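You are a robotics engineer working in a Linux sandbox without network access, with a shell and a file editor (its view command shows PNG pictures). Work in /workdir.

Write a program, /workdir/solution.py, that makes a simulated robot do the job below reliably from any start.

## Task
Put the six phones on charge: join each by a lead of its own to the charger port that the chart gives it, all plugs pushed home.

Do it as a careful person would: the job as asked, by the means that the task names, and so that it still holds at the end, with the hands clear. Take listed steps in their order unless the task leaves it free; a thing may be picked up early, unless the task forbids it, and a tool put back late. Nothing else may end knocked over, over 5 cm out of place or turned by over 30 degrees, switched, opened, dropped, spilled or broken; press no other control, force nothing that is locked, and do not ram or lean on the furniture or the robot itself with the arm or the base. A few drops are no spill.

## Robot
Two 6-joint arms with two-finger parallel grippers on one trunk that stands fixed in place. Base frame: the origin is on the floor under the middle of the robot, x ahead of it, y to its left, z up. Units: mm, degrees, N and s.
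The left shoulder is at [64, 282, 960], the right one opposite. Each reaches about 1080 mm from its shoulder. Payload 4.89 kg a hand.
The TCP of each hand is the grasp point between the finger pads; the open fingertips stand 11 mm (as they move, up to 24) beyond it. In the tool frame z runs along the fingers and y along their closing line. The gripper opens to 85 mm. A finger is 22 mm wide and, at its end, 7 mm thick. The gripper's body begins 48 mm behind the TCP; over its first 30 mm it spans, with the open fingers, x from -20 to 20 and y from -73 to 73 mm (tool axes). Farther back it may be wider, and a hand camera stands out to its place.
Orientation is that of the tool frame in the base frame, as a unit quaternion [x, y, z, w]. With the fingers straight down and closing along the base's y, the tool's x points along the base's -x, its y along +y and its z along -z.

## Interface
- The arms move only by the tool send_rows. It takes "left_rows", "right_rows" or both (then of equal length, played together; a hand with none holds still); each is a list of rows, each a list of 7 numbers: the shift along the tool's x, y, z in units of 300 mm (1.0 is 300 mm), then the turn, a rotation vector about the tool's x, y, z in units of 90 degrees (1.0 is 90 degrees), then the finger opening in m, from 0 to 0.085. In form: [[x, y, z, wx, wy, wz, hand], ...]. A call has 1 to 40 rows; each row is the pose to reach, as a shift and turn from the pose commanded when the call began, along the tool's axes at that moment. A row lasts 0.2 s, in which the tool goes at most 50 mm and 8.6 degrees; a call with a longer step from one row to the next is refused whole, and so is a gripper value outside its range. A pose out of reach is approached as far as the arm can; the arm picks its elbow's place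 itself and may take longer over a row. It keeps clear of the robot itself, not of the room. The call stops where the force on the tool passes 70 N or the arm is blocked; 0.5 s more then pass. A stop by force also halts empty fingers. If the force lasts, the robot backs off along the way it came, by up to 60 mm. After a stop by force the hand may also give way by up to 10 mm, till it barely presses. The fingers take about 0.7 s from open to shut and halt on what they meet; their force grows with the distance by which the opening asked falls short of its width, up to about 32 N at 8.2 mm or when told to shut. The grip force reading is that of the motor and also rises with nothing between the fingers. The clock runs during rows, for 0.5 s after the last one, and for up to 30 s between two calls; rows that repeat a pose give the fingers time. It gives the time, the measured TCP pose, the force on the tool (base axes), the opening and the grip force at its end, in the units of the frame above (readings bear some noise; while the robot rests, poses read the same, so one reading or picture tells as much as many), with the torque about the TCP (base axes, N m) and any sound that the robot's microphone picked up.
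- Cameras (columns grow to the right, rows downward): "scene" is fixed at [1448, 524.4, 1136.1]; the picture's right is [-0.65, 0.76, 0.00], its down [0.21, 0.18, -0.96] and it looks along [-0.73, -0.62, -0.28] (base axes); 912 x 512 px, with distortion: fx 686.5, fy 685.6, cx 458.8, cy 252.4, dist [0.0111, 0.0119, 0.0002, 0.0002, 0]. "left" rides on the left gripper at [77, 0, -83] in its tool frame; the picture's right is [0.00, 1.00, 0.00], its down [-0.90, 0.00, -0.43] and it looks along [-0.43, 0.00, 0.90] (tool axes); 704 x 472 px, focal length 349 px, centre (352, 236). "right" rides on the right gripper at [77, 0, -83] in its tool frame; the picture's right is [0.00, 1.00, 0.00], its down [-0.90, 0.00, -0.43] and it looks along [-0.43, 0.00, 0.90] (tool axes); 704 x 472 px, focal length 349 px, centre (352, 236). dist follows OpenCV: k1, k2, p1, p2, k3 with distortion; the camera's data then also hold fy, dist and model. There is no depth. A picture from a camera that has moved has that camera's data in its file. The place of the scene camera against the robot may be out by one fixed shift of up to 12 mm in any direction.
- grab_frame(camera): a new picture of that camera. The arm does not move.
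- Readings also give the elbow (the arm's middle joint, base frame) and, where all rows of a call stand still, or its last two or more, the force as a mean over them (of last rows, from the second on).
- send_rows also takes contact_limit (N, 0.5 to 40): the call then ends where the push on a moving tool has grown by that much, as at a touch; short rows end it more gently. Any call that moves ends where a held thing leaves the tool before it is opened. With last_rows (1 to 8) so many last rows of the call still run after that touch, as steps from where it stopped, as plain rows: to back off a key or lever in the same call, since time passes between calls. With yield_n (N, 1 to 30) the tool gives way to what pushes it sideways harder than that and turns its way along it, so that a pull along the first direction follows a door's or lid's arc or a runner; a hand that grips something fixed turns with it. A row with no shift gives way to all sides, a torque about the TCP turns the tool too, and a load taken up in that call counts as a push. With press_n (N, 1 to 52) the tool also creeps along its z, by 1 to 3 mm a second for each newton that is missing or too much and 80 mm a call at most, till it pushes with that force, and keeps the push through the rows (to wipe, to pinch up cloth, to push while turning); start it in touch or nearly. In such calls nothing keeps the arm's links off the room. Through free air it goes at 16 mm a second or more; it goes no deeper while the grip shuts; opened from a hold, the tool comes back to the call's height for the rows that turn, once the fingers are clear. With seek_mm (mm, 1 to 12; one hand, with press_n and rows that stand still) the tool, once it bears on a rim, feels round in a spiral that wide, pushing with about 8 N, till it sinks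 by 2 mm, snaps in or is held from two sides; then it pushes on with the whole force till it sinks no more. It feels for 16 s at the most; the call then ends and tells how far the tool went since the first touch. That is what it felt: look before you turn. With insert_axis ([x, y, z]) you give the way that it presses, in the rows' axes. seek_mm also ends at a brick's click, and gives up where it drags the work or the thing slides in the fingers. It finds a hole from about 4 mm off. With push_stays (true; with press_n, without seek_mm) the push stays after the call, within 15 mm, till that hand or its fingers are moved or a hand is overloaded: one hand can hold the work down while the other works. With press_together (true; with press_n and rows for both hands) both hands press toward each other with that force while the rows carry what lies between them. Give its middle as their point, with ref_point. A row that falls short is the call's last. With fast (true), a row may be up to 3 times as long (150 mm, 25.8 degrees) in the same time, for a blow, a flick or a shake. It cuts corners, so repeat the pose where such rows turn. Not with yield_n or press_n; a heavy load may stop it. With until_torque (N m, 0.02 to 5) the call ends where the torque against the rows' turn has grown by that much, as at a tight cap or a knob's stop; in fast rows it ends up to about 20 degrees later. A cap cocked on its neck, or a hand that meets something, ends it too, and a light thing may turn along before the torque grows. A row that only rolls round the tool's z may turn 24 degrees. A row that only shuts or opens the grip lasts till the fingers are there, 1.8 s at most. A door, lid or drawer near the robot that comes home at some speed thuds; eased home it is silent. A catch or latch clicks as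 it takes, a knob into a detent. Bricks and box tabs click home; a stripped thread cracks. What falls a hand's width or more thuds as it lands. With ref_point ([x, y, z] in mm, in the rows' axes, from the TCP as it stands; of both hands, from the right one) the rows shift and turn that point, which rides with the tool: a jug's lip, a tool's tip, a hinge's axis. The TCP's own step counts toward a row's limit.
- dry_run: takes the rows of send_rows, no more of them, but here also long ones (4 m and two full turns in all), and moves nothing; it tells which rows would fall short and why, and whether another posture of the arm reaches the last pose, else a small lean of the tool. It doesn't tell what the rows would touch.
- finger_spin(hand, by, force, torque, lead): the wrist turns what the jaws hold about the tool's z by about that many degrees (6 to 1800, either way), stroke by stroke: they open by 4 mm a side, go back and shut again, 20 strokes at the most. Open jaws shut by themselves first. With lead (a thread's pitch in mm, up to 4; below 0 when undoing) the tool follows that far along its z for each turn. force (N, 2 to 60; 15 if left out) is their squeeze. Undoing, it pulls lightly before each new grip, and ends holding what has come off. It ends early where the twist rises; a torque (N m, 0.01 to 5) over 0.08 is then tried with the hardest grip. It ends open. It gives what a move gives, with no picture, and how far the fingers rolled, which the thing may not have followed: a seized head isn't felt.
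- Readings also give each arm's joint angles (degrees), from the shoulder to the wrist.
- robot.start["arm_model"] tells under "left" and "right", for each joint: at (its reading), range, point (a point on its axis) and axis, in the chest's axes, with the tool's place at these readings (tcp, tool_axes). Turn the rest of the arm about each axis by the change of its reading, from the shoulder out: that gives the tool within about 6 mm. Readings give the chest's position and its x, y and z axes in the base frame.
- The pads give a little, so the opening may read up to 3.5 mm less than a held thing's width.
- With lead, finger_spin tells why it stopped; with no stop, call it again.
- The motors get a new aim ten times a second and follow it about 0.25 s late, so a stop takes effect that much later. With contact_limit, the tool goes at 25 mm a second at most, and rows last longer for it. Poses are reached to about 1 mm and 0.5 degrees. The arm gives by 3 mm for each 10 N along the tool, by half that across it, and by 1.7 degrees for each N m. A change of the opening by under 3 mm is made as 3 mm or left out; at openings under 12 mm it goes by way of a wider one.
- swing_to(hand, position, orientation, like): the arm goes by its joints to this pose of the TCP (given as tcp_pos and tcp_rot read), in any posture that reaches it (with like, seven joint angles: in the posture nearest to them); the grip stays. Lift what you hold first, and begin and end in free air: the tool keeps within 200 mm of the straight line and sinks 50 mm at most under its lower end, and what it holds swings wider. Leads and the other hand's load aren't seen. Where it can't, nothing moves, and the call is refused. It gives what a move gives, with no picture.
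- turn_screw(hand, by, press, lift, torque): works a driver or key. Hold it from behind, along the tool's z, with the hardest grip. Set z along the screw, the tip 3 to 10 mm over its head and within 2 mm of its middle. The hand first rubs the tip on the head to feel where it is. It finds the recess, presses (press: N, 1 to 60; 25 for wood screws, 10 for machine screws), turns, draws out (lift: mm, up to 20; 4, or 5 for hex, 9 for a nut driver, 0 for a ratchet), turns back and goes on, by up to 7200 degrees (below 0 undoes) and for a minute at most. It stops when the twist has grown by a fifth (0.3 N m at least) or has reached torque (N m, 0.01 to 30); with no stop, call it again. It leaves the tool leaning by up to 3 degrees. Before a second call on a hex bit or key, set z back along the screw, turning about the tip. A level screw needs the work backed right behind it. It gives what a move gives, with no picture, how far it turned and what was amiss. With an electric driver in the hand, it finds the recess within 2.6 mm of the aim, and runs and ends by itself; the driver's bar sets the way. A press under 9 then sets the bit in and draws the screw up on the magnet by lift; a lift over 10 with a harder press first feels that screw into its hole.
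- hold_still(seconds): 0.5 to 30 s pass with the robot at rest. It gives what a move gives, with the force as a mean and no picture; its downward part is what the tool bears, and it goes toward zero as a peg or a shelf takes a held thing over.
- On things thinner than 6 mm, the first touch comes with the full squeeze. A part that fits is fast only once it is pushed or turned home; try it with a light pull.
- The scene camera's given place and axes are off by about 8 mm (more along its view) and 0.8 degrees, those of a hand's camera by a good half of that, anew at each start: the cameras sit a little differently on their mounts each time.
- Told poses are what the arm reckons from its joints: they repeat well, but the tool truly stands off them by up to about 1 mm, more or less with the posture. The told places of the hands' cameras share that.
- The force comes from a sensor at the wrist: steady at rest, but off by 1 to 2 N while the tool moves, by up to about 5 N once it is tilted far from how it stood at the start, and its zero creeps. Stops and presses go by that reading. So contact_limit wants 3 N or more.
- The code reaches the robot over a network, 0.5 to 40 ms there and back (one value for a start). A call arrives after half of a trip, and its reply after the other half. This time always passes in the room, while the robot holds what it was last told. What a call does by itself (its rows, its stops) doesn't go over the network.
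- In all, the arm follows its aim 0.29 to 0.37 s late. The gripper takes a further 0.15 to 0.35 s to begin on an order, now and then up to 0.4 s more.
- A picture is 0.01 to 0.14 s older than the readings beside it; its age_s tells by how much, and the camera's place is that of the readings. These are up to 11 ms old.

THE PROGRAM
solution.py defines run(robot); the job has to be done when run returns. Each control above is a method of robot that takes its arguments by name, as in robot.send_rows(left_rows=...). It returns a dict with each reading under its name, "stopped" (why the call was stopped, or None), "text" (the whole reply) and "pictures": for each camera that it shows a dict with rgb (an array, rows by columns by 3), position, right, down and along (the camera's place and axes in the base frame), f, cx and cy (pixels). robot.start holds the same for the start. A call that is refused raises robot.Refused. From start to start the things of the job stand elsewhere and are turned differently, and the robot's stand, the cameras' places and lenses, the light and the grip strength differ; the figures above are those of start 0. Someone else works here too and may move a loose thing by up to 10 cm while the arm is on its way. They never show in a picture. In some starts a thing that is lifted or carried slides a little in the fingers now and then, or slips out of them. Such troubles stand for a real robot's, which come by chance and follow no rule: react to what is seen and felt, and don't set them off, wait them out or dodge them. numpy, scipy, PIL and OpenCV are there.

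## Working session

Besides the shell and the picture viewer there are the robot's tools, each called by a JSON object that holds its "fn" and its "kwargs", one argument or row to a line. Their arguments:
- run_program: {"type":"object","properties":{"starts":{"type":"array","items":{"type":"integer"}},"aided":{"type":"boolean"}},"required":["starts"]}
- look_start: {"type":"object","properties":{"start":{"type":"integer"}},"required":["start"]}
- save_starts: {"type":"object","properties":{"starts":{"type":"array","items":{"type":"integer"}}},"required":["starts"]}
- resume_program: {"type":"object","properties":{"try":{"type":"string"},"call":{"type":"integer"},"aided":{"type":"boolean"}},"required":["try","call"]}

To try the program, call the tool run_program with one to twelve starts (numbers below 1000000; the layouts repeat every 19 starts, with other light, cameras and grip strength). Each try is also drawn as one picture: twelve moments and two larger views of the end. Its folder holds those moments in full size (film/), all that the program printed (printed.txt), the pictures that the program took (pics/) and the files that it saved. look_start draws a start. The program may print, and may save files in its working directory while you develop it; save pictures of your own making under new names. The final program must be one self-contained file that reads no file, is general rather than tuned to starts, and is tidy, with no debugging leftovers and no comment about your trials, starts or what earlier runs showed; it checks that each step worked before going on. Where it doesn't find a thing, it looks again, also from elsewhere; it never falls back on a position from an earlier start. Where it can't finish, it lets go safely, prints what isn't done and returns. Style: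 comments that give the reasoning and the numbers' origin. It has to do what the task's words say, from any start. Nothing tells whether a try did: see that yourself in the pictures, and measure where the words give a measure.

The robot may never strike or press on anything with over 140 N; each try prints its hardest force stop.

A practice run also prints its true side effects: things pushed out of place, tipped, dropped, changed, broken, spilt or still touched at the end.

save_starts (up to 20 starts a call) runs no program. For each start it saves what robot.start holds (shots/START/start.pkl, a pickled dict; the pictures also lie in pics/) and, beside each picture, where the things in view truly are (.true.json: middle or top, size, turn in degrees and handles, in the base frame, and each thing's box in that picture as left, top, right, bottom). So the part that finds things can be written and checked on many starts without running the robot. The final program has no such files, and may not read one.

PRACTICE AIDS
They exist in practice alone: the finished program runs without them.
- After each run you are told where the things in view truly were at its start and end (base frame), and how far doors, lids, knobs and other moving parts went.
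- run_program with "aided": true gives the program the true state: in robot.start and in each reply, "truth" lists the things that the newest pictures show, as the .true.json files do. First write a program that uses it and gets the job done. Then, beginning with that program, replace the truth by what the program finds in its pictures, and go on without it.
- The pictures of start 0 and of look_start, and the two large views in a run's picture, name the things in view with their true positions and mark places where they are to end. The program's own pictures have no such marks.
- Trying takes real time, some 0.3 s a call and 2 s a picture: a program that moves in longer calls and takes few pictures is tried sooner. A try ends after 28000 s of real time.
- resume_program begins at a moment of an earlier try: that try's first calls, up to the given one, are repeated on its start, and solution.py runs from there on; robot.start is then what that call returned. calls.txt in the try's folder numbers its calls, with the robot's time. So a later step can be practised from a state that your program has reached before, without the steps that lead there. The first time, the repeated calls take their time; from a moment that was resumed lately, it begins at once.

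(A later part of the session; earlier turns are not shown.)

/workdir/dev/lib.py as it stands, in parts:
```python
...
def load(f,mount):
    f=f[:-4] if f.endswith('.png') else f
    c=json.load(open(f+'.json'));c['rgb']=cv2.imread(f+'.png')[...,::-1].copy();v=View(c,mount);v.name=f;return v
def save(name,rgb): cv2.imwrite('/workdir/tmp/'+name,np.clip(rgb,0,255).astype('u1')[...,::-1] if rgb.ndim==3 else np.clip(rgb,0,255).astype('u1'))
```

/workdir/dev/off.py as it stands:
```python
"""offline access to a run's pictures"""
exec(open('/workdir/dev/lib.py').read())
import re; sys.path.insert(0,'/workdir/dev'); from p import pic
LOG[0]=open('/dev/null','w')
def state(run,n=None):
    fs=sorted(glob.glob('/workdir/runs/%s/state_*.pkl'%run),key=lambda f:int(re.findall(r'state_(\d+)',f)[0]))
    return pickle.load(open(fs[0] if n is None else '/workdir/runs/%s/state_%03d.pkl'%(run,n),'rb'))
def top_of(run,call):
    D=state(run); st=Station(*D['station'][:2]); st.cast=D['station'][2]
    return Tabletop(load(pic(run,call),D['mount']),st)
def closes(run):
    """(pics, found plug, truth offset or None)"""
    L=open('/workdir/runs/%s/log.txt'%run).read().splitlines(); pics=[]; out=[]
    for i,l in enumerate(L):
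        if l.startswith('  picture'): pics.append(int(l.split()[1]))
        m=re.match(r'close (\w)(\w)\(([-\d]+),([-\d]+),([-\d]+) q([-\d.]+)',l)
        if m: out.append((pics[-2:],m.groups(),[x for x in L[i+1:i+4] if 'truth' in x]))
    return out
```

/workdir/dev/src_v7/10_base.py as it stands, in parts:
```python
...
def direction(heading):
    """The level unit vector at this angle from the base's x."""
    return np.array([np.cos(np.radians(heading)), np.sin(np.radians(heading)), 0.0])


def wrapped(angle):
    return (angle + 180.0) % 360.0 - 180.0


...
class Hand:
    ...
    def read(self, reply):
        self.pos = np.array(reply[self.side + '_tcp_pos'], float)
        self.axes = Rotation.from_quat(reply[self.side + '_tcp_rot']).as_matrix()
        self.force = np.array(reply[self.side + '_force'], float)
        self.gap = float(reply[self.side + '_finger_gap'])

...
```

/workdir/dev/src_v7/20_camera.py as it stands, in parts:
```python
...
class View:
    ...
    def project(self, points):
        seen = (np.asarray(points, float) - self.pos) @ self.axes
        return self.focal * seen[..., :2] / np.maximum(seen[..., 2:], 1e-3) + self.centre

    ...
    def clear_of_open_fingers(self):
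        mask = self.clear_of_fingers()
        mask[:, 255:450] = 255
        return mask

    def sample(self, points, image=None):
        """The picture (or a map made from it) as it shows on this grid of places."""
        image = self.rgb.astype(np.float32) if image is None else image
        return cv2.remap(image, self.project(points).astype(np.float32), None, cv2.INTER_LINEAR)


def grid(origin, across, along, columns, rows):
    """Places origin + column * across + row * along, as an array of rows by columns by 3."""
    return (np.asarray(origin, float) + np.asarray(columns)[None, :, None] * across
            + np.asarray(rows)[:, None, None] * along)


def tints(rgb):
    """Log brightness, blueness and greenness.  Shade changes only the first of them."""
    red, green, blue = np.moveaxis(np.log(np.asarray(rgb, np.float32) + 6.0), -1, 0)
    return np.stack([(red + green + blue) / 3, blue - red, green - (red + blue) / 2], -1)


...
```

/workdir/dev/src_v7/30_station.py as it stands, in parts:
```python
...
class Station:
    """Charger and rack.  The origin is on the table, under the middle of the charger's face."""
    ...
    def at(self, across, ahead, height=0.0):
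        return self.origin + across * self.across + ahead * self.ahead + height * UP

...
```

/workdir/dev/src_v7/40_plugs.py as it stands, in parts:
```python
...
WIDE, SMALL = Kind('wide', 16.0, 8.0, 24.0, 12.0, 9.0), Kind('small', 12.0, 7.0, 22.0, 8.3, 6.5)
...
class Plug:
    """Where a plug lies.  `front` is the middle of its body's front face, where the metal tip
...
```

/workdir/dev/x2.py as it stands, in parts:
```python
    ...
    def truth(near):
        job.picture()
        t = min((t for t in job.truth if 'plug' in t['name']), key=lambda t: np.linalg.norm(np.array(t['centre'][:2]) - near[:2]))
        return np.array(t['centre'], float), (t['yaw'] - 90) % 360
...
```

View /workdir/tmp/m.png

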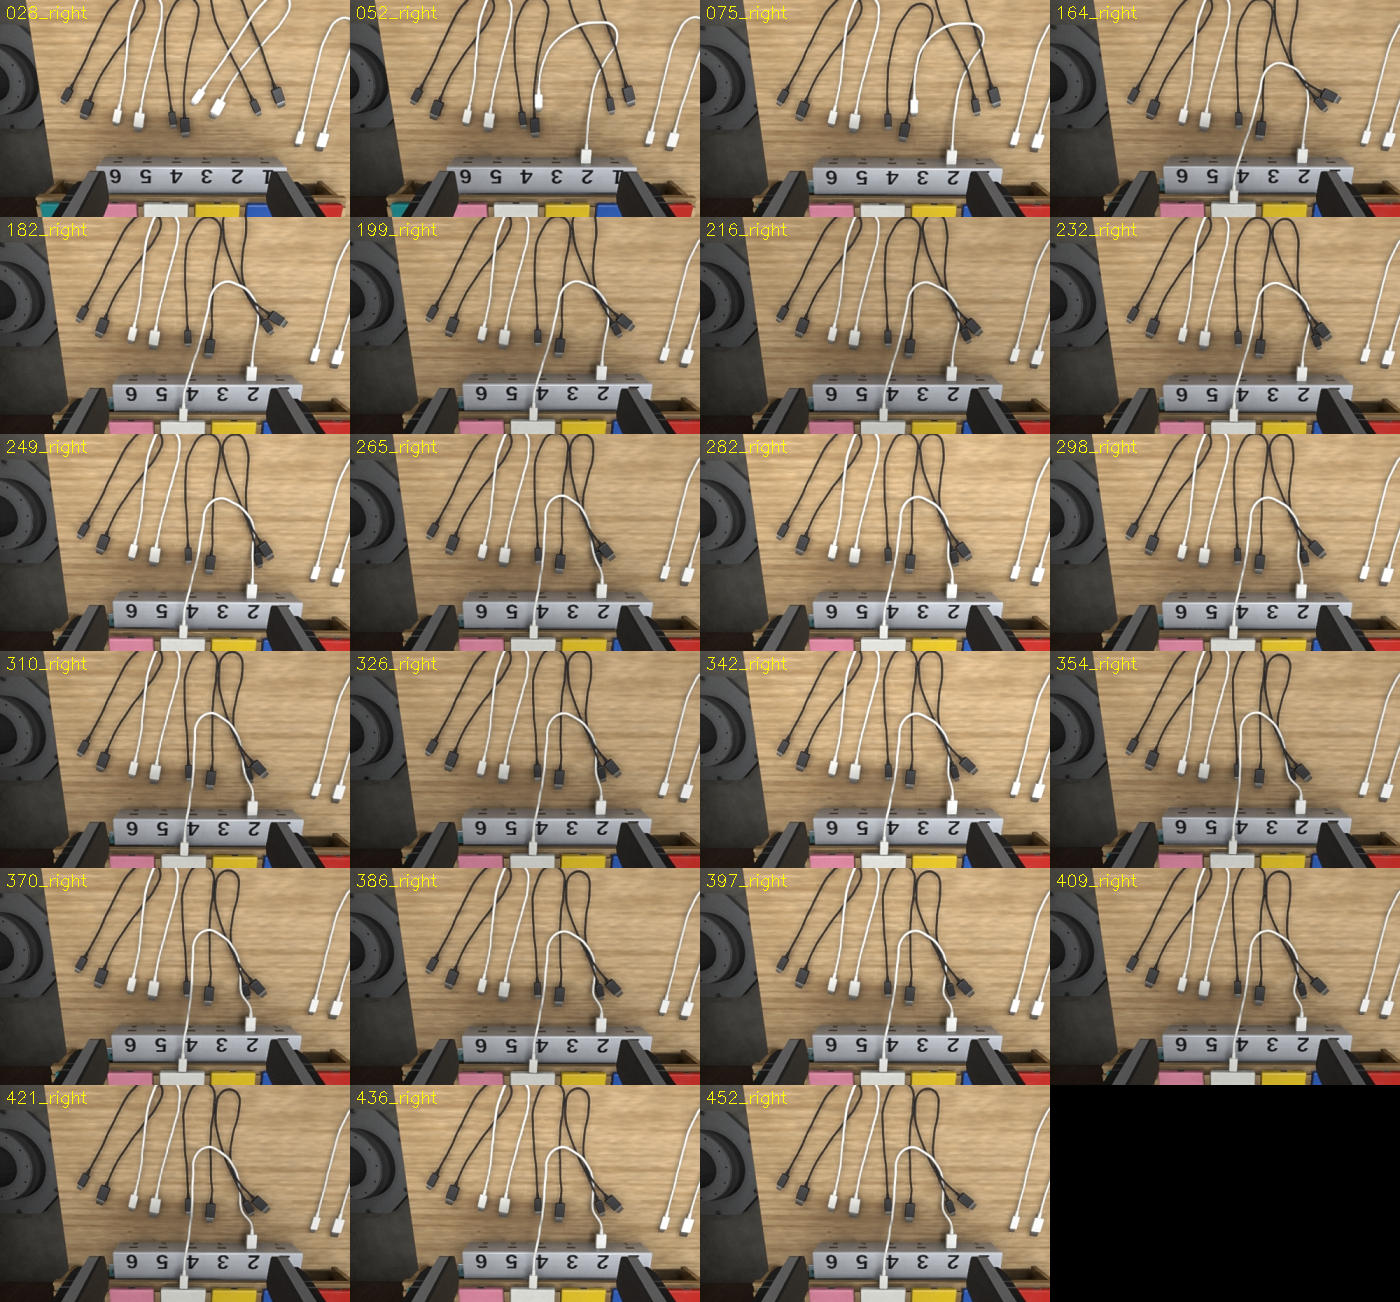

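```bash
cd /workdir; awk '/-- state 40$/,/-- state 58$/' runs/034_start46/log.txt | cut -c1-250 | grep -v '^overview' | tail -22; echo; awk '/-- state 570$/,/-- state 589$/' runs/034_start46/log.txt | cut -c1-250 | tail -20; echo; awk '/-- state 253$/,/-- state 264$/' runs/034_start46/log.txt | cut -c1-250 | tail -9
```

```text
  picture 46
close sw(790,20,90 q0.72)
   truth small white plug [ 0.3 -0.9  0.4] 90.0 tilt 0
  other 0.70
take sw(790,20,90 q0.72) 0 0 0
  way 6 -12 0.72 of 1.62
    r 5 aim [795.7  11.1 807.8] at [795.5  10.6 807.9] F [-0.8  0.6 -0.4] gap 0.0 t 78.2  
    r 12 aim [789.7  11.2 772.8] at [790.1  11.5 772.7] F [ 0.5  0.3 -0.3] gap 0.0 t 81.3  
    r 1 aim [789.8  11.3 772.8] at [790.1  11.4 772.8] F [ 0.5  0.4 -0.1] gap 19.9 t 82.6  
    r 5 aim [789.7  11.2 764.3] at [790.2  11.5 764.2] F [-0.3  0.3 -0.1] gap 19.9 t 84.3  
    r 5 aim [789.7  23.2 764.3] at [790.1  23.4 764. ] F [-0.6 -0.1 -0.6] gap 19.9 t 86.0  
    r 1 aim [789.8  23.2 764.2] at [789.9  23.4 764.2] F [15.2 -1.1  1.8] gap 12.7 t 87.5  
hold [-14.2  -0.   21.6] 12.7
    r 6 aim [789.9  23.4 855.9] at [789.9  23.4 764.3] F [26.9  0.4  4.9] gap 12.7 t 88.2 stopped in row 1 (right hand): the held thing left the tool; the comma 
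TROUBLE the small plug is caught under something, or has slipped
put down sw(804,13,90 q0.72)
    r 5 aim [789.9  23.4 855.9] at [790.   22.7 855.9] F [-1.  -0.6 -1.4] gap 12.0 t 90.0  
    r 6 aim [804.2  16.5 784.2] at [803.7  16.9 784.3] F [ 0.   0.5 -0.5] gap 12.0 t 91.9  
    r 8 aim [804.2  16.5 763.2] at [804.5  16.9 764.2] F [-0.9  0.2  0.7] gap 12.0 t 94.5 stopped in row 8 (right hand): the force on the tool changed by as muc 
    r 1 aim [804.5  16.9 764.2] at [804.5  16.9 764.2] F [-0.8  0.2  0. ] gap 21.3 t 95.8  
    r 5 aim [804.5  16.9 855.9] at [804.6  15.6 856. ] F [ 0.1 -0.6 -0.1] gap 21.3 t 97.4  
-- state 58

  other 0.60
take sb(787,169,329 q0.65) 10 10 0
  way 0 -8 0.73 of 0.88
    r 14 aim [771.5 160.4 865.2] at [771.4 160.1 865.1] F [ 0.3  0.9 -0.1] gap 85.1 t 1197.9  
    r 18 aim [775.8 174.7 808.8] at [775.9 174.4 808.8] F [0.3 0.2 0.1] gap 0.0 t 1202.2  
    r 10 aim [781.4 172.5 774.3] at [781.7 173.2 774.5] F [-0.7  0.7  0.2] gap 0.0 t 1204.9  
    r 1 aim [781.5 172.7 774.4] at [781.7 173.2 774.5] F [-0.7  0.8  0.3] gap 24.9 t 1206.4  
    r 5 aim [781.4 172.5 765.8] at [781.2 172.1 765.4] F [-0.3  0.7  0. ] gap 24.9 t 1208.1  
    r 5 aim [788.3 168.4 765.7] at [788.1 168.1 765.6] F [0.1 0.2 0.7] gap 24.9 t 1209.8  
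    r 1 aim [788.3 168.3 765.7] at [788.1 168.5 766.7] F [0.9 0.6 2.4] gap 12.0 t 1211.5 stopped in row 1 (right hand): the held thing left the tool; the comma 
hold [-16.5  -0.   21.6] 12.0
    r 5 aim [773.4 168.5 855.9] at [788.6 168.4 769.9] F [-0.2  0.5  0.3] gap 12.0 t 1212.7 stopped in row 3 (right hand): the force on the tool changed by as muc 
TROUBLE the small plug is caught under something, or has slipped
put down sb(769,108,19 q0.65)
    r 5 aim [774.5 168.4 855.9] at [774.9 168.  856.3] F [-0.3  1.1 -1.1] gap 12.0 t 1214.4  
    r 10 aim [770.4 108.8 786.7] at [770.6 109.5 786.7] F [0.2 0.5 0. ] gap 12.0 t 1217.1  
    r 8 aim [770.4 108.8 765.7] at [771.  109.1 766. ] F [0.1 0.5 1.2] gap 12.0 t 1219.4  
    r 1 aim [770.6 108.9 765.8] at [771.  108.9 765.6] F [ 0.6 -0.4  1.9] gap 20.7 t 1220.7  
    r 5 aim [755.9 108.9 855.9] at [755.5 108.9 855.1] F [ 0.2  0.7 -0.1] gap 21.3 t 1222.4  
-- state 589

slide sb(874,-15,109 q0.71 z744.2 t8.5) [-14.6   8.6] -4 hand 0 0 0
  way 0 0 0.05 of 0.05
    r 7 aim [874.2 -15.  811.6] at [874.1 -15.1 812.6] F [-0.2  0.6 -0.3] gap 0.0 t 502.7  
    r 11 aim [874.2 -15.  776.6] at [873.9 -14.9 777.2] F [-0.3  0.5 -0.2] gap 0.0 t 505.6  
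    r 6 aim [874.2 -15.  764.9] at [874.  -14.7 770.7] F [0.4 0.3 1.7] gap 0.0 t 507.4 stopped in row 6 (right hand): the force on the tool changed by as muc 
  pressed -3.025459803237095
    r 17 aim [858.4  -5.7 774.5] at [858.4  -6.2 770.7] F [-1.   1.1  1.5] gap 0.0 t 511.4 stopped in row 17 (right hand): the force on the tool passed its limit 
    r 5 aim [858.4  -6.2 855.9] at [859.2  -6.6 856.1] F [-0.4  0.6 -0.3] gap 0.0 t 515.5  
-- state 264
```

```bash
cd /workdir; python dev/s.py 034_start66 | cut -c1-300; grep -n -B3 -A3 'blocked' runs/034_start66/log.txt | cut -c1-220
```

```text
S21[23] ww(844,-26,93 q0.80)>port2[25][27] q0.78 take0,0,0 ins[36] [ 0.6 -0.4 1.5] 90.0 90 t9.4 OK [ 0.2 -0.3 -0.2]
S40[42] sw(806,-29,85 q0.81)>phone3[44][46] q0.80 take0,0,0 e6/0 ins[55] [0.4 0.3 1.5] 90.0 91 t7.8 OK [ 1. -0.7 -0.6]
S59[61] sb(835,22,100 q0.62)>phone6[63][65] q0.64 other 0.55 take0,0,0 e0/-24 ins[75] [ 0. -0.3 1.7] 90.0 90 t7.1 OK [ 0.2 -0.5 -0.1]
S79[81][83][85] wb(885,23,134 q0.67)>port3[87][89] q0.74 take0,0,4[97] before level [-0.1 -0.9 1.8] 91.0 90 level 10 0 0 0.7 ins side-13[102] [ 0.6 -1.3 1.5] 90.0 90 t8.7 OK [0.1 0.3 0.1]
S106[108][110][112] shift ww(1052,-49,93>(964,-41,93 shift sw(1013,-49,91>(929,-41,91[114][116] q0.77 sl0,0,30
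S122[124][126][128] shift ww(1052,-50,93>(964,-41,93[130][132] q0.75 other 0.65 sl0,0,48 TROUBLE the way to the wide plug is barred
S136[138][140][142] shift ww(1053,-49,93>(959,-41,93[144][146] q0.76 sl0,0,48 STOP:hand): the arm was blocked (forearm on someth STOP:and): the arm was blocked (forearm on somethi TROUBLE the way to the wide plug is barred
S151[153][155][157] shift ww(1052,-49,92>(929,14,92[159][161] q0.75 other 0.65 sl0,0,48 e-6/0 STOP:hand): the arm was blocked (forearm on someth STOP:and): the arm was blocked (forearm on somethi TROUBLE the way to the wide plug is barred
S166[168][170][172] sw(935,-41,71 q0.74)>phone5[174][176] q0.80 take-5,10,2[184] before level [ 0.4 -0.3 0.9] 90.0 96 level 115 10 5 1.3 ins[189] [ 0.6 -0.9 0.9] 90.0 90 t6.6 OK [ 0.3 -0.5 -0.1]
S193[195][197][199] ww(1047,-53,130 q0.74)>port1[201][203] q0.77 shift ww(1046,-54,129>(899,-41,105 sl0,-30,42
S209[211][213][215] ww(967,-49,128 q0.75)>port1[217][219] q0.77 shift ww(965,-49,127>(909,-41,105 sl0,-30,18 e-6/0
S224[226][228][230] ww(931,-56,111 q0.70)>port1[232][234] q0.72 take-15,10,4 e-24/0 TROUBLE the way to the wide plug is barred
S239[241][243][245] ww(939,-56,110 q0.68)>port1[247][249] q0.70 take-20,10,4 e-6/4[259] before level [ 0.3 -0.5 1.6] 91.0 90 level 85 10 10 0.9 ins[264] [ 0.7 -0.2 0.7] 90.0 91 t9.7 OK [ 0.1 -0.8 -0.1]
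S268[270] HEARD: pop'] ins[278] [-0.1 -0.3 1.5] 90.0 90 t7.4 OK [ 0.1 -1. -0. ]
S282[284] wb(770,-18,86 q0.74)>port4[286][288] q0.74 take0,0,0 ins side-43[297] [ 0.1 -0.1 1.6] 90.0 90 t9.8 OK [ 0.1 -0.7 -0.5]
S301[303] sb(728,-20,109 q0.69)>phone4[305][307] q0.75 take0,0,0 ins[316] [0.8 0.3 1.5] 90.0 90 t7.4 OK [ 0.1 -1. -0.1]
S320[322] ww(698,34,99 q0.81)>port6[324][326] q0.79 take0,0,0 ins[335] [ 0.3 -0.1 1.5] 90.0 90 t9.5 OK [ 0.1 -0.5 -0.2]
S339[341] sw(657,20,49 q0.81)>phone2[343][345] q0.80 take0,0,0 e6/0 ins[354] [0.4 0.3 0.9] 90.0 90 t7.3 OK [ 0.4 -0.1 -0.1]
S358[360] HEARD: pop'] ins side31[370] [ 0.2 -0. 1.7] 90.0 90 t9.7 OK [ 0.4 -0.5 -0.4]
S374[376] wb(616,4,99 q0.65)>port5[378][380] q0.66 take0,0,0 e6/-16 ins[390] t8.9 OK [ 0.3 0.1 -0.2]
S394[396] sb(580,-10,56 q0.67)>phone1[398][400] q0.73 take0,0,0 ins[409] t7.3 OK [ 0.2 -0.4 -0.2][415]
251-slide ww(1050,-50,90 q0.76) [-79.6   7.7] 3 hand 0 0 48
252-  way 0 0 0.08 of 0.01
253-    r 9 aim [1012.6  -49.8  792.8] at [1012.7  -49.3  793. ] F [0.6 1.5 0.5] gap 0.0 t 264.8  
254:    r 11 aim [1038.6  -49.9  769.4] at [1041.7  -46.8  793.2] F [0.6 1.3 0.7] gap 0.0 t 267.2 stopped in row 10 (right hand): the arm was blocked (forearm on someth 
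255:    r 11 aim [1038.6  -49.9  769.4] at [1043.8  -46.1  806.7] F [1.  0.9 0.5] gap 0.0 t 269.8 stopped in row 7 (right hand): the arm was blocked (forearm on somethi 
256-TROUBLE the way to the wide plug is barred
257-    r 1 aim [1043.8  -46.1  806.7] at [1043.8  -46.1  806.5] F [0.6 1.6 0.8] gap 10.0 t 271.0  
258-    r 5 aim [983.3 -46.2 855.3] at [982.7 -46.8 855.9] F [0.8 0.9 0.3] gap 10.0 t 272.8  
--
277-slide ww(1049,-49,90 q0.75) [-70.8  37.3] 1 hand 0 0 48
278-  way -6 0 0.11 of 0.32
279-    r 9 aim [1005.6  -49.7  792.8] at [1005.3  -50.1  793.7] F [0.8 0.5 0.4] gap 0.0 t 292.8  
280:    r 12 aim [1037.6  -49.5  769.4] at [1033.2  -46.7  790.8] F [0.2 1.1 0.7] gap 0.0 t 295.1 stopped in row 10 (right hand): the arm was blocked (forearm on someth 
281:    r 11 aim [1037.6  -49.5  769.4] at [1037.4  -46.   796.8] F [0.2 0.7 0.6] gap 0.0 t 296.9 stopped in row 7 (right hand): the arm was blocked (forearm on somethi 
282-TROUBLE the way to the wide plug is barred
283-    r 1 aim [1037.4  -46.   796.8] at [1036.5  -46.3  796. ] F [0.9 0.8 0.4] gap 10.0 t 298.2  
284-    r 5 aim [964.9 -46.4 855.3] at [965.4 -47.8 851.6] F [1.7 0.6 0.6] gap 10.0 t 299.8  
```

```bash
cd /workdir; cat dev/t_top2.py | head -30; cat dev/lib.py; ls shots/0 shots/0/pics; python - <<'E'
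import json,glob
for s in range(19):
    P={}
    for f in glob.glob('/workdir/shots/%d/**/*.true.json'%s,recursive=True):
        d=json.load(open(f))
        for t in (d if isinstance(d,list) else d.get('things',d.get('truth',[]))):
            if 'plug' in t['name']: P[tuple(round(x) for x in t['centre'][:2])]=(t['name'],t['yaw'])
    ks=sorted(P)
    print(s,len(ks),[(k,P[k][0][0],round((P[k][1]-90)%360)) for k in ks[-4:]])
E
```

```text
exec(open('/workdir/dev/lib.py').read())
import pickle
LOG[0]=open('/dev/null','w')
start=pickle.load(open('/workdir/shots/0/start.pkl','rb'))
class R: pass
r=R(); r.start=start
charts=pickle.load(open('/workdir/tmp/charts.pkl','rb'))
def job_for(s):
    j=Job(r); o,h,c=charts[s]; j.station=Station(o,h); j.chart=Chart.__new__(Chart); j.chart.__dict__=c; return j
if __name__=='__main__':
  for s in range(8):
    j=job_for(s); st=j.station
    out='%d '%s
    for hd in (90,70,50):
        out+=' | h%d'%hd
        for a in (-60,0,60,120):
            ok=[]
            for p in range(-15,46,5):
                ax=hand_frame(hd,p); pos=st.at(a,-14,44+1.5)-ax@FINGER_FRONT
                f=j.hand.forearm(pos,ax)
                if f is not None and j.chart.clears(*f): ok.append(p)
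            out+=' %s'%(('%d..%d'%(ok[0],ok[-1])) if ok else '-')
    print(out)
import glob,json,os,sys
exec(''.join(open(f).read() for f in sorted(glob.glob('/workdir/src/*.py'))))
def load(f,mount):
    f=f[:-4] if f.endswith('.png') else f
    c=json.load(open(f+'.json'));c['rgb']=cv2.imread(f+'.png')[...,::-1].copy();v=View(c,mount);v.name=f;return v
def save(name,rgb): cv2.imwrite('/workdir/tmp/'+name,np.clip(rgb,0,255).astype('u1')[...,::-1] if rgb.ndim==3 else np.clip(rgb,0,255).astype('u1'))
shots/0:
pics
start.pkl

shots/0/pics:
000_left.json
000_left.png
000_left.true.json
000_right.json
000_right.png
000_right.true.json
000_scene.json
000_scene.png
000_scene.true.json
0 10 [((888, -30), 's', 86), ((933, -40), 'w', 96), ((985, -38), 's', 114), ((1016, -26), 'w', 110)]
1 10 [((944, -81), 's', 89), ((981, -89), 'w', 80), ((982, -22), 's', 106), ((1025, -8), 'w', 108)]
2 10 [((882, -33), 's', 127), ((912, -10), 'w', 127), ((980, -60), 's', 83), ((1017, -64), 'w', 83)]
3 10 [((891, 45), 's', 77), ((927, 4), 'w', 68), ((1001, -32), 's', 117), ((1035, -13), 'w', 115)]
4 10 [((877, -67), 's', 57), ((909, -88), 'w', 57), ((1021, -185), 's', 94), ((1059, -183), 'w', 94)]
5 10 [((903, -31), 's', 114), ((920, 44), 's', 86), ((937, -16), 'w', 114), ((958, 41), 'w', 86)]
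6 10 [((908, -78), 's', 86), ((918, 13), 's', 91), ((946, -81), 'w', 86), ((956, 13), 'w', 91)]
7 10 [((902, -1), 's', 95), ((940, 2), 'w', 95), ((958, 72), 's', 64), ((992, 55), 'w', 64)]
8 10 [((900, 8), 's', 118), ((934, 25), 'w', 115), ((976, -44), 's', 83), ((1014, -49), 'w', 83)]
9 10 [((844, -30), 'w', 92), ((874, 24), 'w', 99), ((1011, -53), 's', 88), ((1049, -54), 'w', 88)]
10 10 [((890, -43), 's', 105), ((927, -34), 'w', 105), ((977, -24), 's', 92), ((1015, -23), 'w', 92)]
11 10 [((900, -2), 's', 102), ((937, 5), 'w', 103), ((978, 0), 's', 83), ((1016, -5), 'w', 83)]
12 10 [((890, -15), 's', 105), ((924, -3), 'w', 115), ((975, 13), 's', 120), ((1008, 32), 'w', 120)]
13 10 [((851, -36), 'w', 79), ((876, 21), 'w', 78), ((974, -57), 's', 78), ((1012, -65), 'w', 78)]
14 10 [((884, -7), 's', 92), ((922, -5), 'w', 92), ((972, 11), 's', 77), ((1009, 2), 'w', 77)]
15 10 [((874, -37), 'w', 87), ((908, 33), 'w', 107), ((974, 41), 's', 104), ((1011, 50), 'w', 104)]
16 10 [((909, -34), 's', 85), ((947, -37), 'w', 85), ((981, -24), 's', 94), ((1018, -21), 'w', 94)]
17 10 [((888, -36), 's', 80), ((926, -42), 'w', 80), ((963, 31), 's', 62), ((996, 13), 'w', 62)]
18 10 [((878, 34), 's', 110), ((911, 51), 'w', 107), ((997, -53), 's', 90), ((1036, -53), 'w', 90)]
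```

```bash
cd /workdir; cat > tmp/t3.py <<'E'
exec(open('/workdir/dev/off.py').read())
def truths(run):
    f=open('/workdir/runs/%s/truth.pkl'%run,'rb')
    while True:
        try: yield pickle.load(f)
        except EOFError: return
turns=np.arange(-16,17)
def curve(view, plug):
    kind, step = plug.kind, 0.25
    sight = plug.middle - view.pos
    half = kind.width / 2
    columns = np.arange(-half - 6, half + 6 + step, step)
    rows = np.arange(3, kind.length - 2, 0.5)
    tint = tints(view.rgb)[..., :2]
    out=[]
    for turn in turns:
        trial = Plug(kind, plug.front, plug.heading + turn, plug.white, 1)
        across = direction(trial.heading - 90)
        wider = 0.4 * kind.height * abs(sight @ across / sight[2])
        profile = view.sample(grid(trial.front, across, trial.axis, columns, rows), tint).mean(0)
        edges = np.linalg.norm(profile[4:] - profile[:-4], axis=1); x=columns[2:-2]
        left, right = (edges[abs(side * x - half - wider) < 2.0].max() for side in (-1, 1))
        out.append(np.sqrt(left*right))
    return np.array(out)
def best(c): return np.average(turns, weights=np.maximum(c/c.max() - 0.95, 0))
res=[]; ims=[]; import collections; G=collections.defaultdict(list)
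for run in sys.argv[1:]:
    D=state(run); st=Station(*D['station'][:2])
    for n,T in truths(run):
        view=None
        for t in T:
            if 'plug' not in t['name']: continue
            c=np.array(t['centre']); kind=WIDE if t['name'].startswith('wide') else SMALL
            for name,k,place,_ in D['holes']:
                if k==kind.name and np.linalg.norm(c-place-7.3*st.ahead)<3.5:
                    view=view or load(pic(run,n),D['mount'])
                    plug=Plug(kind,place.copy()-(1.0*st.ahead if kind is SMALL else 0),st.heading,'white' in t['name'],1.)
                    px=view.project(np.array([plug.at(0),plug.at(32)])).round().astype(int); s=view.pos-plug.middle
                    m=cv2.erode(view.clear_of_open_fingers(),np.ones((21,21)),borderValue=0)
                    if np.linalg.norm(s)<240 and abs(s@st.across)<0.7*s[2] and s[2]>0.6*np.linalg.norm(s) and all(0<=u<704 and 0<=v<472 and m[v,u] for u,v in px):
                        cu=curve(view,plug); a=best(cu); true=wrapped(t['yaw']-180)
                        res.append((kind is WIDE,plug.white,true,t['tilt']-90,a,cu.max(),s@st.across/s[2],n)); G[run,name,round(true/3)].append((cu,true))
                        if abs(a-true)>3.5 or abs(true)>4:
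                            g=grid(plug.front, st.across, plug.axis, np.arange(-20,20,.25), np.arange(-8,42,.25)); ims.append(255*(view.sample(g)/255)**.6)
                            print(run,n,name[:7],'bw'[plug.white],true,t['tilt'],'%.1f q%.2f slant %.2f'%(a,cu.max(),s@st.across/s[2]))
R=np.array(res,float); np.set_printoptions(precision=2)
for w in (0,1):
    for c in (0,1):
        r=R[(R[:,0]==w)&(R[:,1]==c)]; e=r[:,4]-r[:,2]; print('wide' if w else 'small','bw'[c],len(r),'err pct',np.percentile(e,[2,16,50,84,98]),'q',np.percentile(r[:,5],[2,50]),'true yaw',np.percentile(r[:,2],[0,2,98,100]))
e=[(best(sum(c for c,_ in v[i:i+3]))-np.mean([t for _,t in v[i:i+3]])) for v in G.values() for i in range(0,len(v)-2,3)]
print('triples',len(e),np.percentile(e,[0,2,16,50,84,98,100]))
ims=ims[:40]; ims+=[ims[0]*0]*(-len(ims)%8); save('m.png',np.vstack([np.hstack(ims[i:i+8]) for i in range(0,len(ims),8)]))
E
time python tmp/t3.py 034_start26 034_start46 034_start66 034_start87 032_start0 032_start10 032_start3 032_start6 | tail -50
```

```text
034_start26 115 phone 4 b 0.0 90 4.0 q0.50 slant -0.28
034_start66 249 phone 5 w -6.0 89 -5.3 q1.06 slant -0.02Traceback (most recent call last):
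  File "/workdir/tmp/t3.py", line 29, in <module>
    for n,T in truths(run):
               ~~~~~~^^^^^
  File "/workdir/tmp/t3.py", line 3, in truths
    f=open('/workdir/runs/%s/truth.pkl'%run,'rb')
FileNotFoundError: [Errno 2] No such file or directory: '/workdir/runs/032_start0/truth.pkl'

real	0m20.308s
user	0m18.463s
sys	0m1.111s
```

```bash
cd /workdir; ls runs/*/truth.pkl | tail; time python tmp/t3.py 034_start26 034_start46 034_start66 034_start87 033_start3 | tail -50
```

```text
runs/012_start4/truth.pkl
runs/012_start5/truth.pkl
runs/012_start6/truth.pkl
runs/012_start7/truth.pkl
runs/014_start5/truth.pkl
runs/033_start3/truth.pkl
runs/034_start26/truth.pkl
runs/034_start46/truth.pkl
runs/034_start66/truth.pkl
runs/034_start87/truth.pkl
034_start26 115 phone 4 b 0.0 90 4.0 q0.50 slant -0.28
034_start66 249 phone 5 w -6.0 89 -5.3 q1.06 slant -0.02
small b 16 err pct [-0.68 -0.54 -0.12  0.32  2.99] q [0.43 0.5 ] true yaw [0. 0. 0. 0.]
small w 37 err pct [-0.54 -0.17  0.24  0.53  0.84] q [0.81 1.01] true yaw [-6.   -3.12  0.    0.  ]
wide b 51 err pct [-1.96 -0.49 -0.15  0.35  1.55] q [0.34 0.53] true yaw [0. 0. 0. 0.]
wide w 101 err pct [-0.73 -0.25  0.07  0.45  1.17] q [0.6  0.81] true yaw [0. 0. 2. 2.]
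triples 53 [-0.95 -0.71 -0.21  0.1   0.3   0.49  0.63]
real	0m19.554s
user	0m18.768s
sys	0m0.706s
```

```bash
cd /workdir; python dev/s.py 034_start26 | cut -c1-330; grep -B11 'something lies beside' runs/034_start26/log.txt | cut -c1-200
```

```text
S21[23] ww(868,-11,88 q0.75)>port2[25][27] q0.78 take0,0,0 e0/-4 ins[37] [-0.2 0.1 0.5] 90.0 90 t9.4 OK [-0.2 -0.4 -0.3]
S41[43] sw(829,-10,88 q0.75)>phone3[45][47] q0.78 other 0.68 take0,0,0 e6/0 ins[56] [-0.3 0.4 0.2] 90.0 90 t7.2 OK [ 0.7 -0. -0.4]
S60[62] sb(903,2,95 q0.74)>phone6[64][66] q0.76 take-5,10,2 ins[75] [-0.2 0.8 -0.2] 91.0 89 t7.7 OK [-0.6 -1. -0. ]
S79[81] wb(944,-1,151 q0.76)>port3[83][85] q0.77 shift wb(944,-1,151>(930,-22,105 sl0,0,18 e-6/0
S90[92] wb(939,-22,143 q0.75)>port3[94][96] q0.76 shift wb(938,-22,142>(930,-37,105 sl0,-15,12
S101[103] wb(936,-37,134 q0.73)>port3[105][107] q0.74 take0,-15,4[115] before level [-0.3 0.2 0.7] 92.0 77 level 10 -15 0 2.9 ins side-13[120] [ 0.1 -0.7 0.1] 90.0 90 t8.8 OK [-0.3 0.3 0.1]
S124[126] shift ww(996,60,66>(965,29,66[128][130] q0.76 sl0,30,42
S135[137] shift ww(968,33,60>(955,24,60[139][141] q0.77 sl0,30,30
S146[148] shift ww(959,25,55>(945,19,60[150][152] q0.77 sl0,45,24
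S157[159] shift ww(951,24,51>(950,9,60[161][163] q0.77 sl0,30,24
S168[170] ww(953,12,53 q0.77)>port1[172][174] q0.77 take0,20,0 e0/-28[183] before level [-0.2 -0.2 -0.8] 89.0 100 level 120 20 10 1.5 ins[188] [-0.6 0. 0.5] 90.0 91 t9.3 OK [-0.2 -0.5 -0.2]
S192[194] sw(936,82,328 q0.77)>phone5[196][198] q0.81 shift sw(935,82,329>(920,63,19 sl0,135,24
S203[205] sw(921,67,355 q0.71)>phone5[207][209] q0.80 take10,20,0[219] before level [-0.4 0.4 -1.8] 91.0 100 level 115 20 10 1.2 ins[224] [0.1 0.8 0.2] 90.0 90 t7.3 OK [-0.5 -0.9 -0.1]
S228[230] HEARD: pop'] ins[238] [ 0.6 1. -2.3] 81.0 103 t3.0 t1.9 t2.8 t2.4 t2.7 t1.5 t2.9 r3.1 r3.3 r4.4 r5.7 r10.0 r9.3 r8.5 r9.6[266] failed [ 1.9 10.2 -4.3] 49.0 110 ins side20 TROUBLE the fingers are 6.5 mm apart with the small plug put down sb(820,-17,90 q1.00)
S275[277] sb(812,-7,47 q0.70)>phone6[279][281] q0.72 z745.3 t11.1 take0,0,0 e0/-12 TROUBLE something lies beside the small plug
S286[288] sb(811,-8,44 q0.71)>phone6[290][292] q0.73 z745.3 t11.2 take0,0,0 e-12/-12 TROUBLE something lies beside the small plug
S297[299] sb(810,-9,43 q0.73)>phone6[301][303] q0.75 z745.4 t11.4 shift sb(810,-9,46>(805,8,60 sl0,15,6 e-12/0
S308[310] sb(803,2,38 q0.72)>phone6[312][314] q0.72 z744.0 t4.4 take0,0,0 e-6/0[322] before level [-0.3 -0.1 0.4] 90.0 92 level 40 0 0 0.8 ins[327] [-0.1 -0.3 0.3] 90.0 90 t6.5 OK [-0.5 -0. 0.1]
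S331[333] HEARD: pop'] ins[341] [-0.3 -0.4 -0.3] 90.0 90 t6.7 OK [-0.8 -0.1 -0. ]
S345[347] sb(744,-29,103 q0.69)>phone4[349][351] q0.76 take0,0,0 ins[360] [0.1 0.6 0.4] 90.0 90 t7.6 OK [-1.2 -0.5 -0. ]
S364[366] wb(796,-24,96 q0.72)>port4[368][370] q0.71 take0,0,0 e0/12 ins side-43[381] [-0.5 0.1 -0.4] 90.0 90 t9.8 OK [-0.4 -0.8 -0.3]
S385[387] ww(689,25,97 q0.78)>port6[389][391] q0.78 take0,0,0 e0/-4 ins[401] [0.1 0.6 0.2] 90.0 90 t9.3 OK [-0.4 -0.3 -0.4]
S405[407] sw(650,11,53 q0.77)>phone2[409][411] q0.80 take0,0,0 e6/0 ins[420] [-0.6 0.2 0.6] 90.0 90 t6.9 OK [-0.6 0.3 -0.4]
S424[426] HEARD: pop'] ins side31[436] [ 0. -0.2 -0.2] 90.0 91 t9.1 OK [-0.4 -0. 0.1]
S440[442] wb(618,-9,93 q0.72)>port5[444][446] q0.72 take0,0,0 e6/0 ins[455] t10.1 OK [-0.3 -1.1 -0.1]
S459[461] sb(582,-17,62 q0.70)>phone1[463][465] q0.74 take0,0,0 ins[474] t7.5 OK [-0.6 -0.6 -0.2][480]
  picture 279
    r 4 aim [812.1  -6.7 855.7] at [811.6  -6.7 855.6] F [0.1 0.1 0.1] gap 85.3 t 544.2  
  picture 281
close sb(811,-7,50 q0.72 z745.3 t11.1)
   truth small black plug [-0.3  0.7 -0.7] 48.0 tilt 7
take sb(811,-7,50 q0.72 z745.3 t11.1) 0 0 0
  way 0 -12 0.60 of 1.26
    r 8 aim [798.3 -22.6 810.8] at [798.3 -22.5 811.5] F [-0.7  0.1  0.8] gap 0.0 t 546.9  
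    r 11 aim [802.7 -17.5 776.5] at [802.8 -17.4 776.2] F [-0.3  0.   0.6] gap 0.0 t 549.7  
    r 1 aim [802.7 -17.5 776.4] at [802.7 -17.3 776.3] F [-0.5  0.9  0.6] gap 19.4 t 551.0  
    r 5 aim [802.7 -17.5 768. ] at [802.9 -16.9 774.4] F [-1.1  0.7  1. ] gap 19.4 t 552.4 stopped in row 5 (right hand): the force on the tool changed by as muc 
TROUBLE something lies beside the small plug
--
  picture 290
    r 4 aim [811.1  -8.3 855.7] at [811.   -8.9 855.3] F [-0.5  0.6  0.6] gap 85.0 t 563.2  
  picture 292
close sb(811,-8,47 q0.73 z745.3 t11.2)
   truth small black plug [ 0.3  0.3 -0.7] 45.0 tilt 7
take sb(811,-8,47 q0.73 z745.3 t11.2) 0 0 0
  way -12 -12 0.73 of 0.89
    r 8 aim [788.2 -14.4 810.8] at [788.2 -14.  810.8] F [-0.4 -0.1  0.5] gap 0.0 t 565.8  
    r 12 aim [801.6 -17.7 776.5] at [801.9 -17.6 776.7] F [-0.4 -0.2  0.1] gap 0.0 t 568.8  
    r 1 aim [801.7 -17.7 776.6] at [801.8 -17.5 776.7] F [-0.8  0.8  0.4] gap 19.4 t 570.0  
    r 5 aim [801.6 -17.7 768. ] at [802.1 -17.4 774.3] F [-1.   0.1  1.3] gap 20.2 t 571.4 stopped in row 4 (right hand): the force on the tool changed by as muc 
TROUBLE something lies beside the small plug
```

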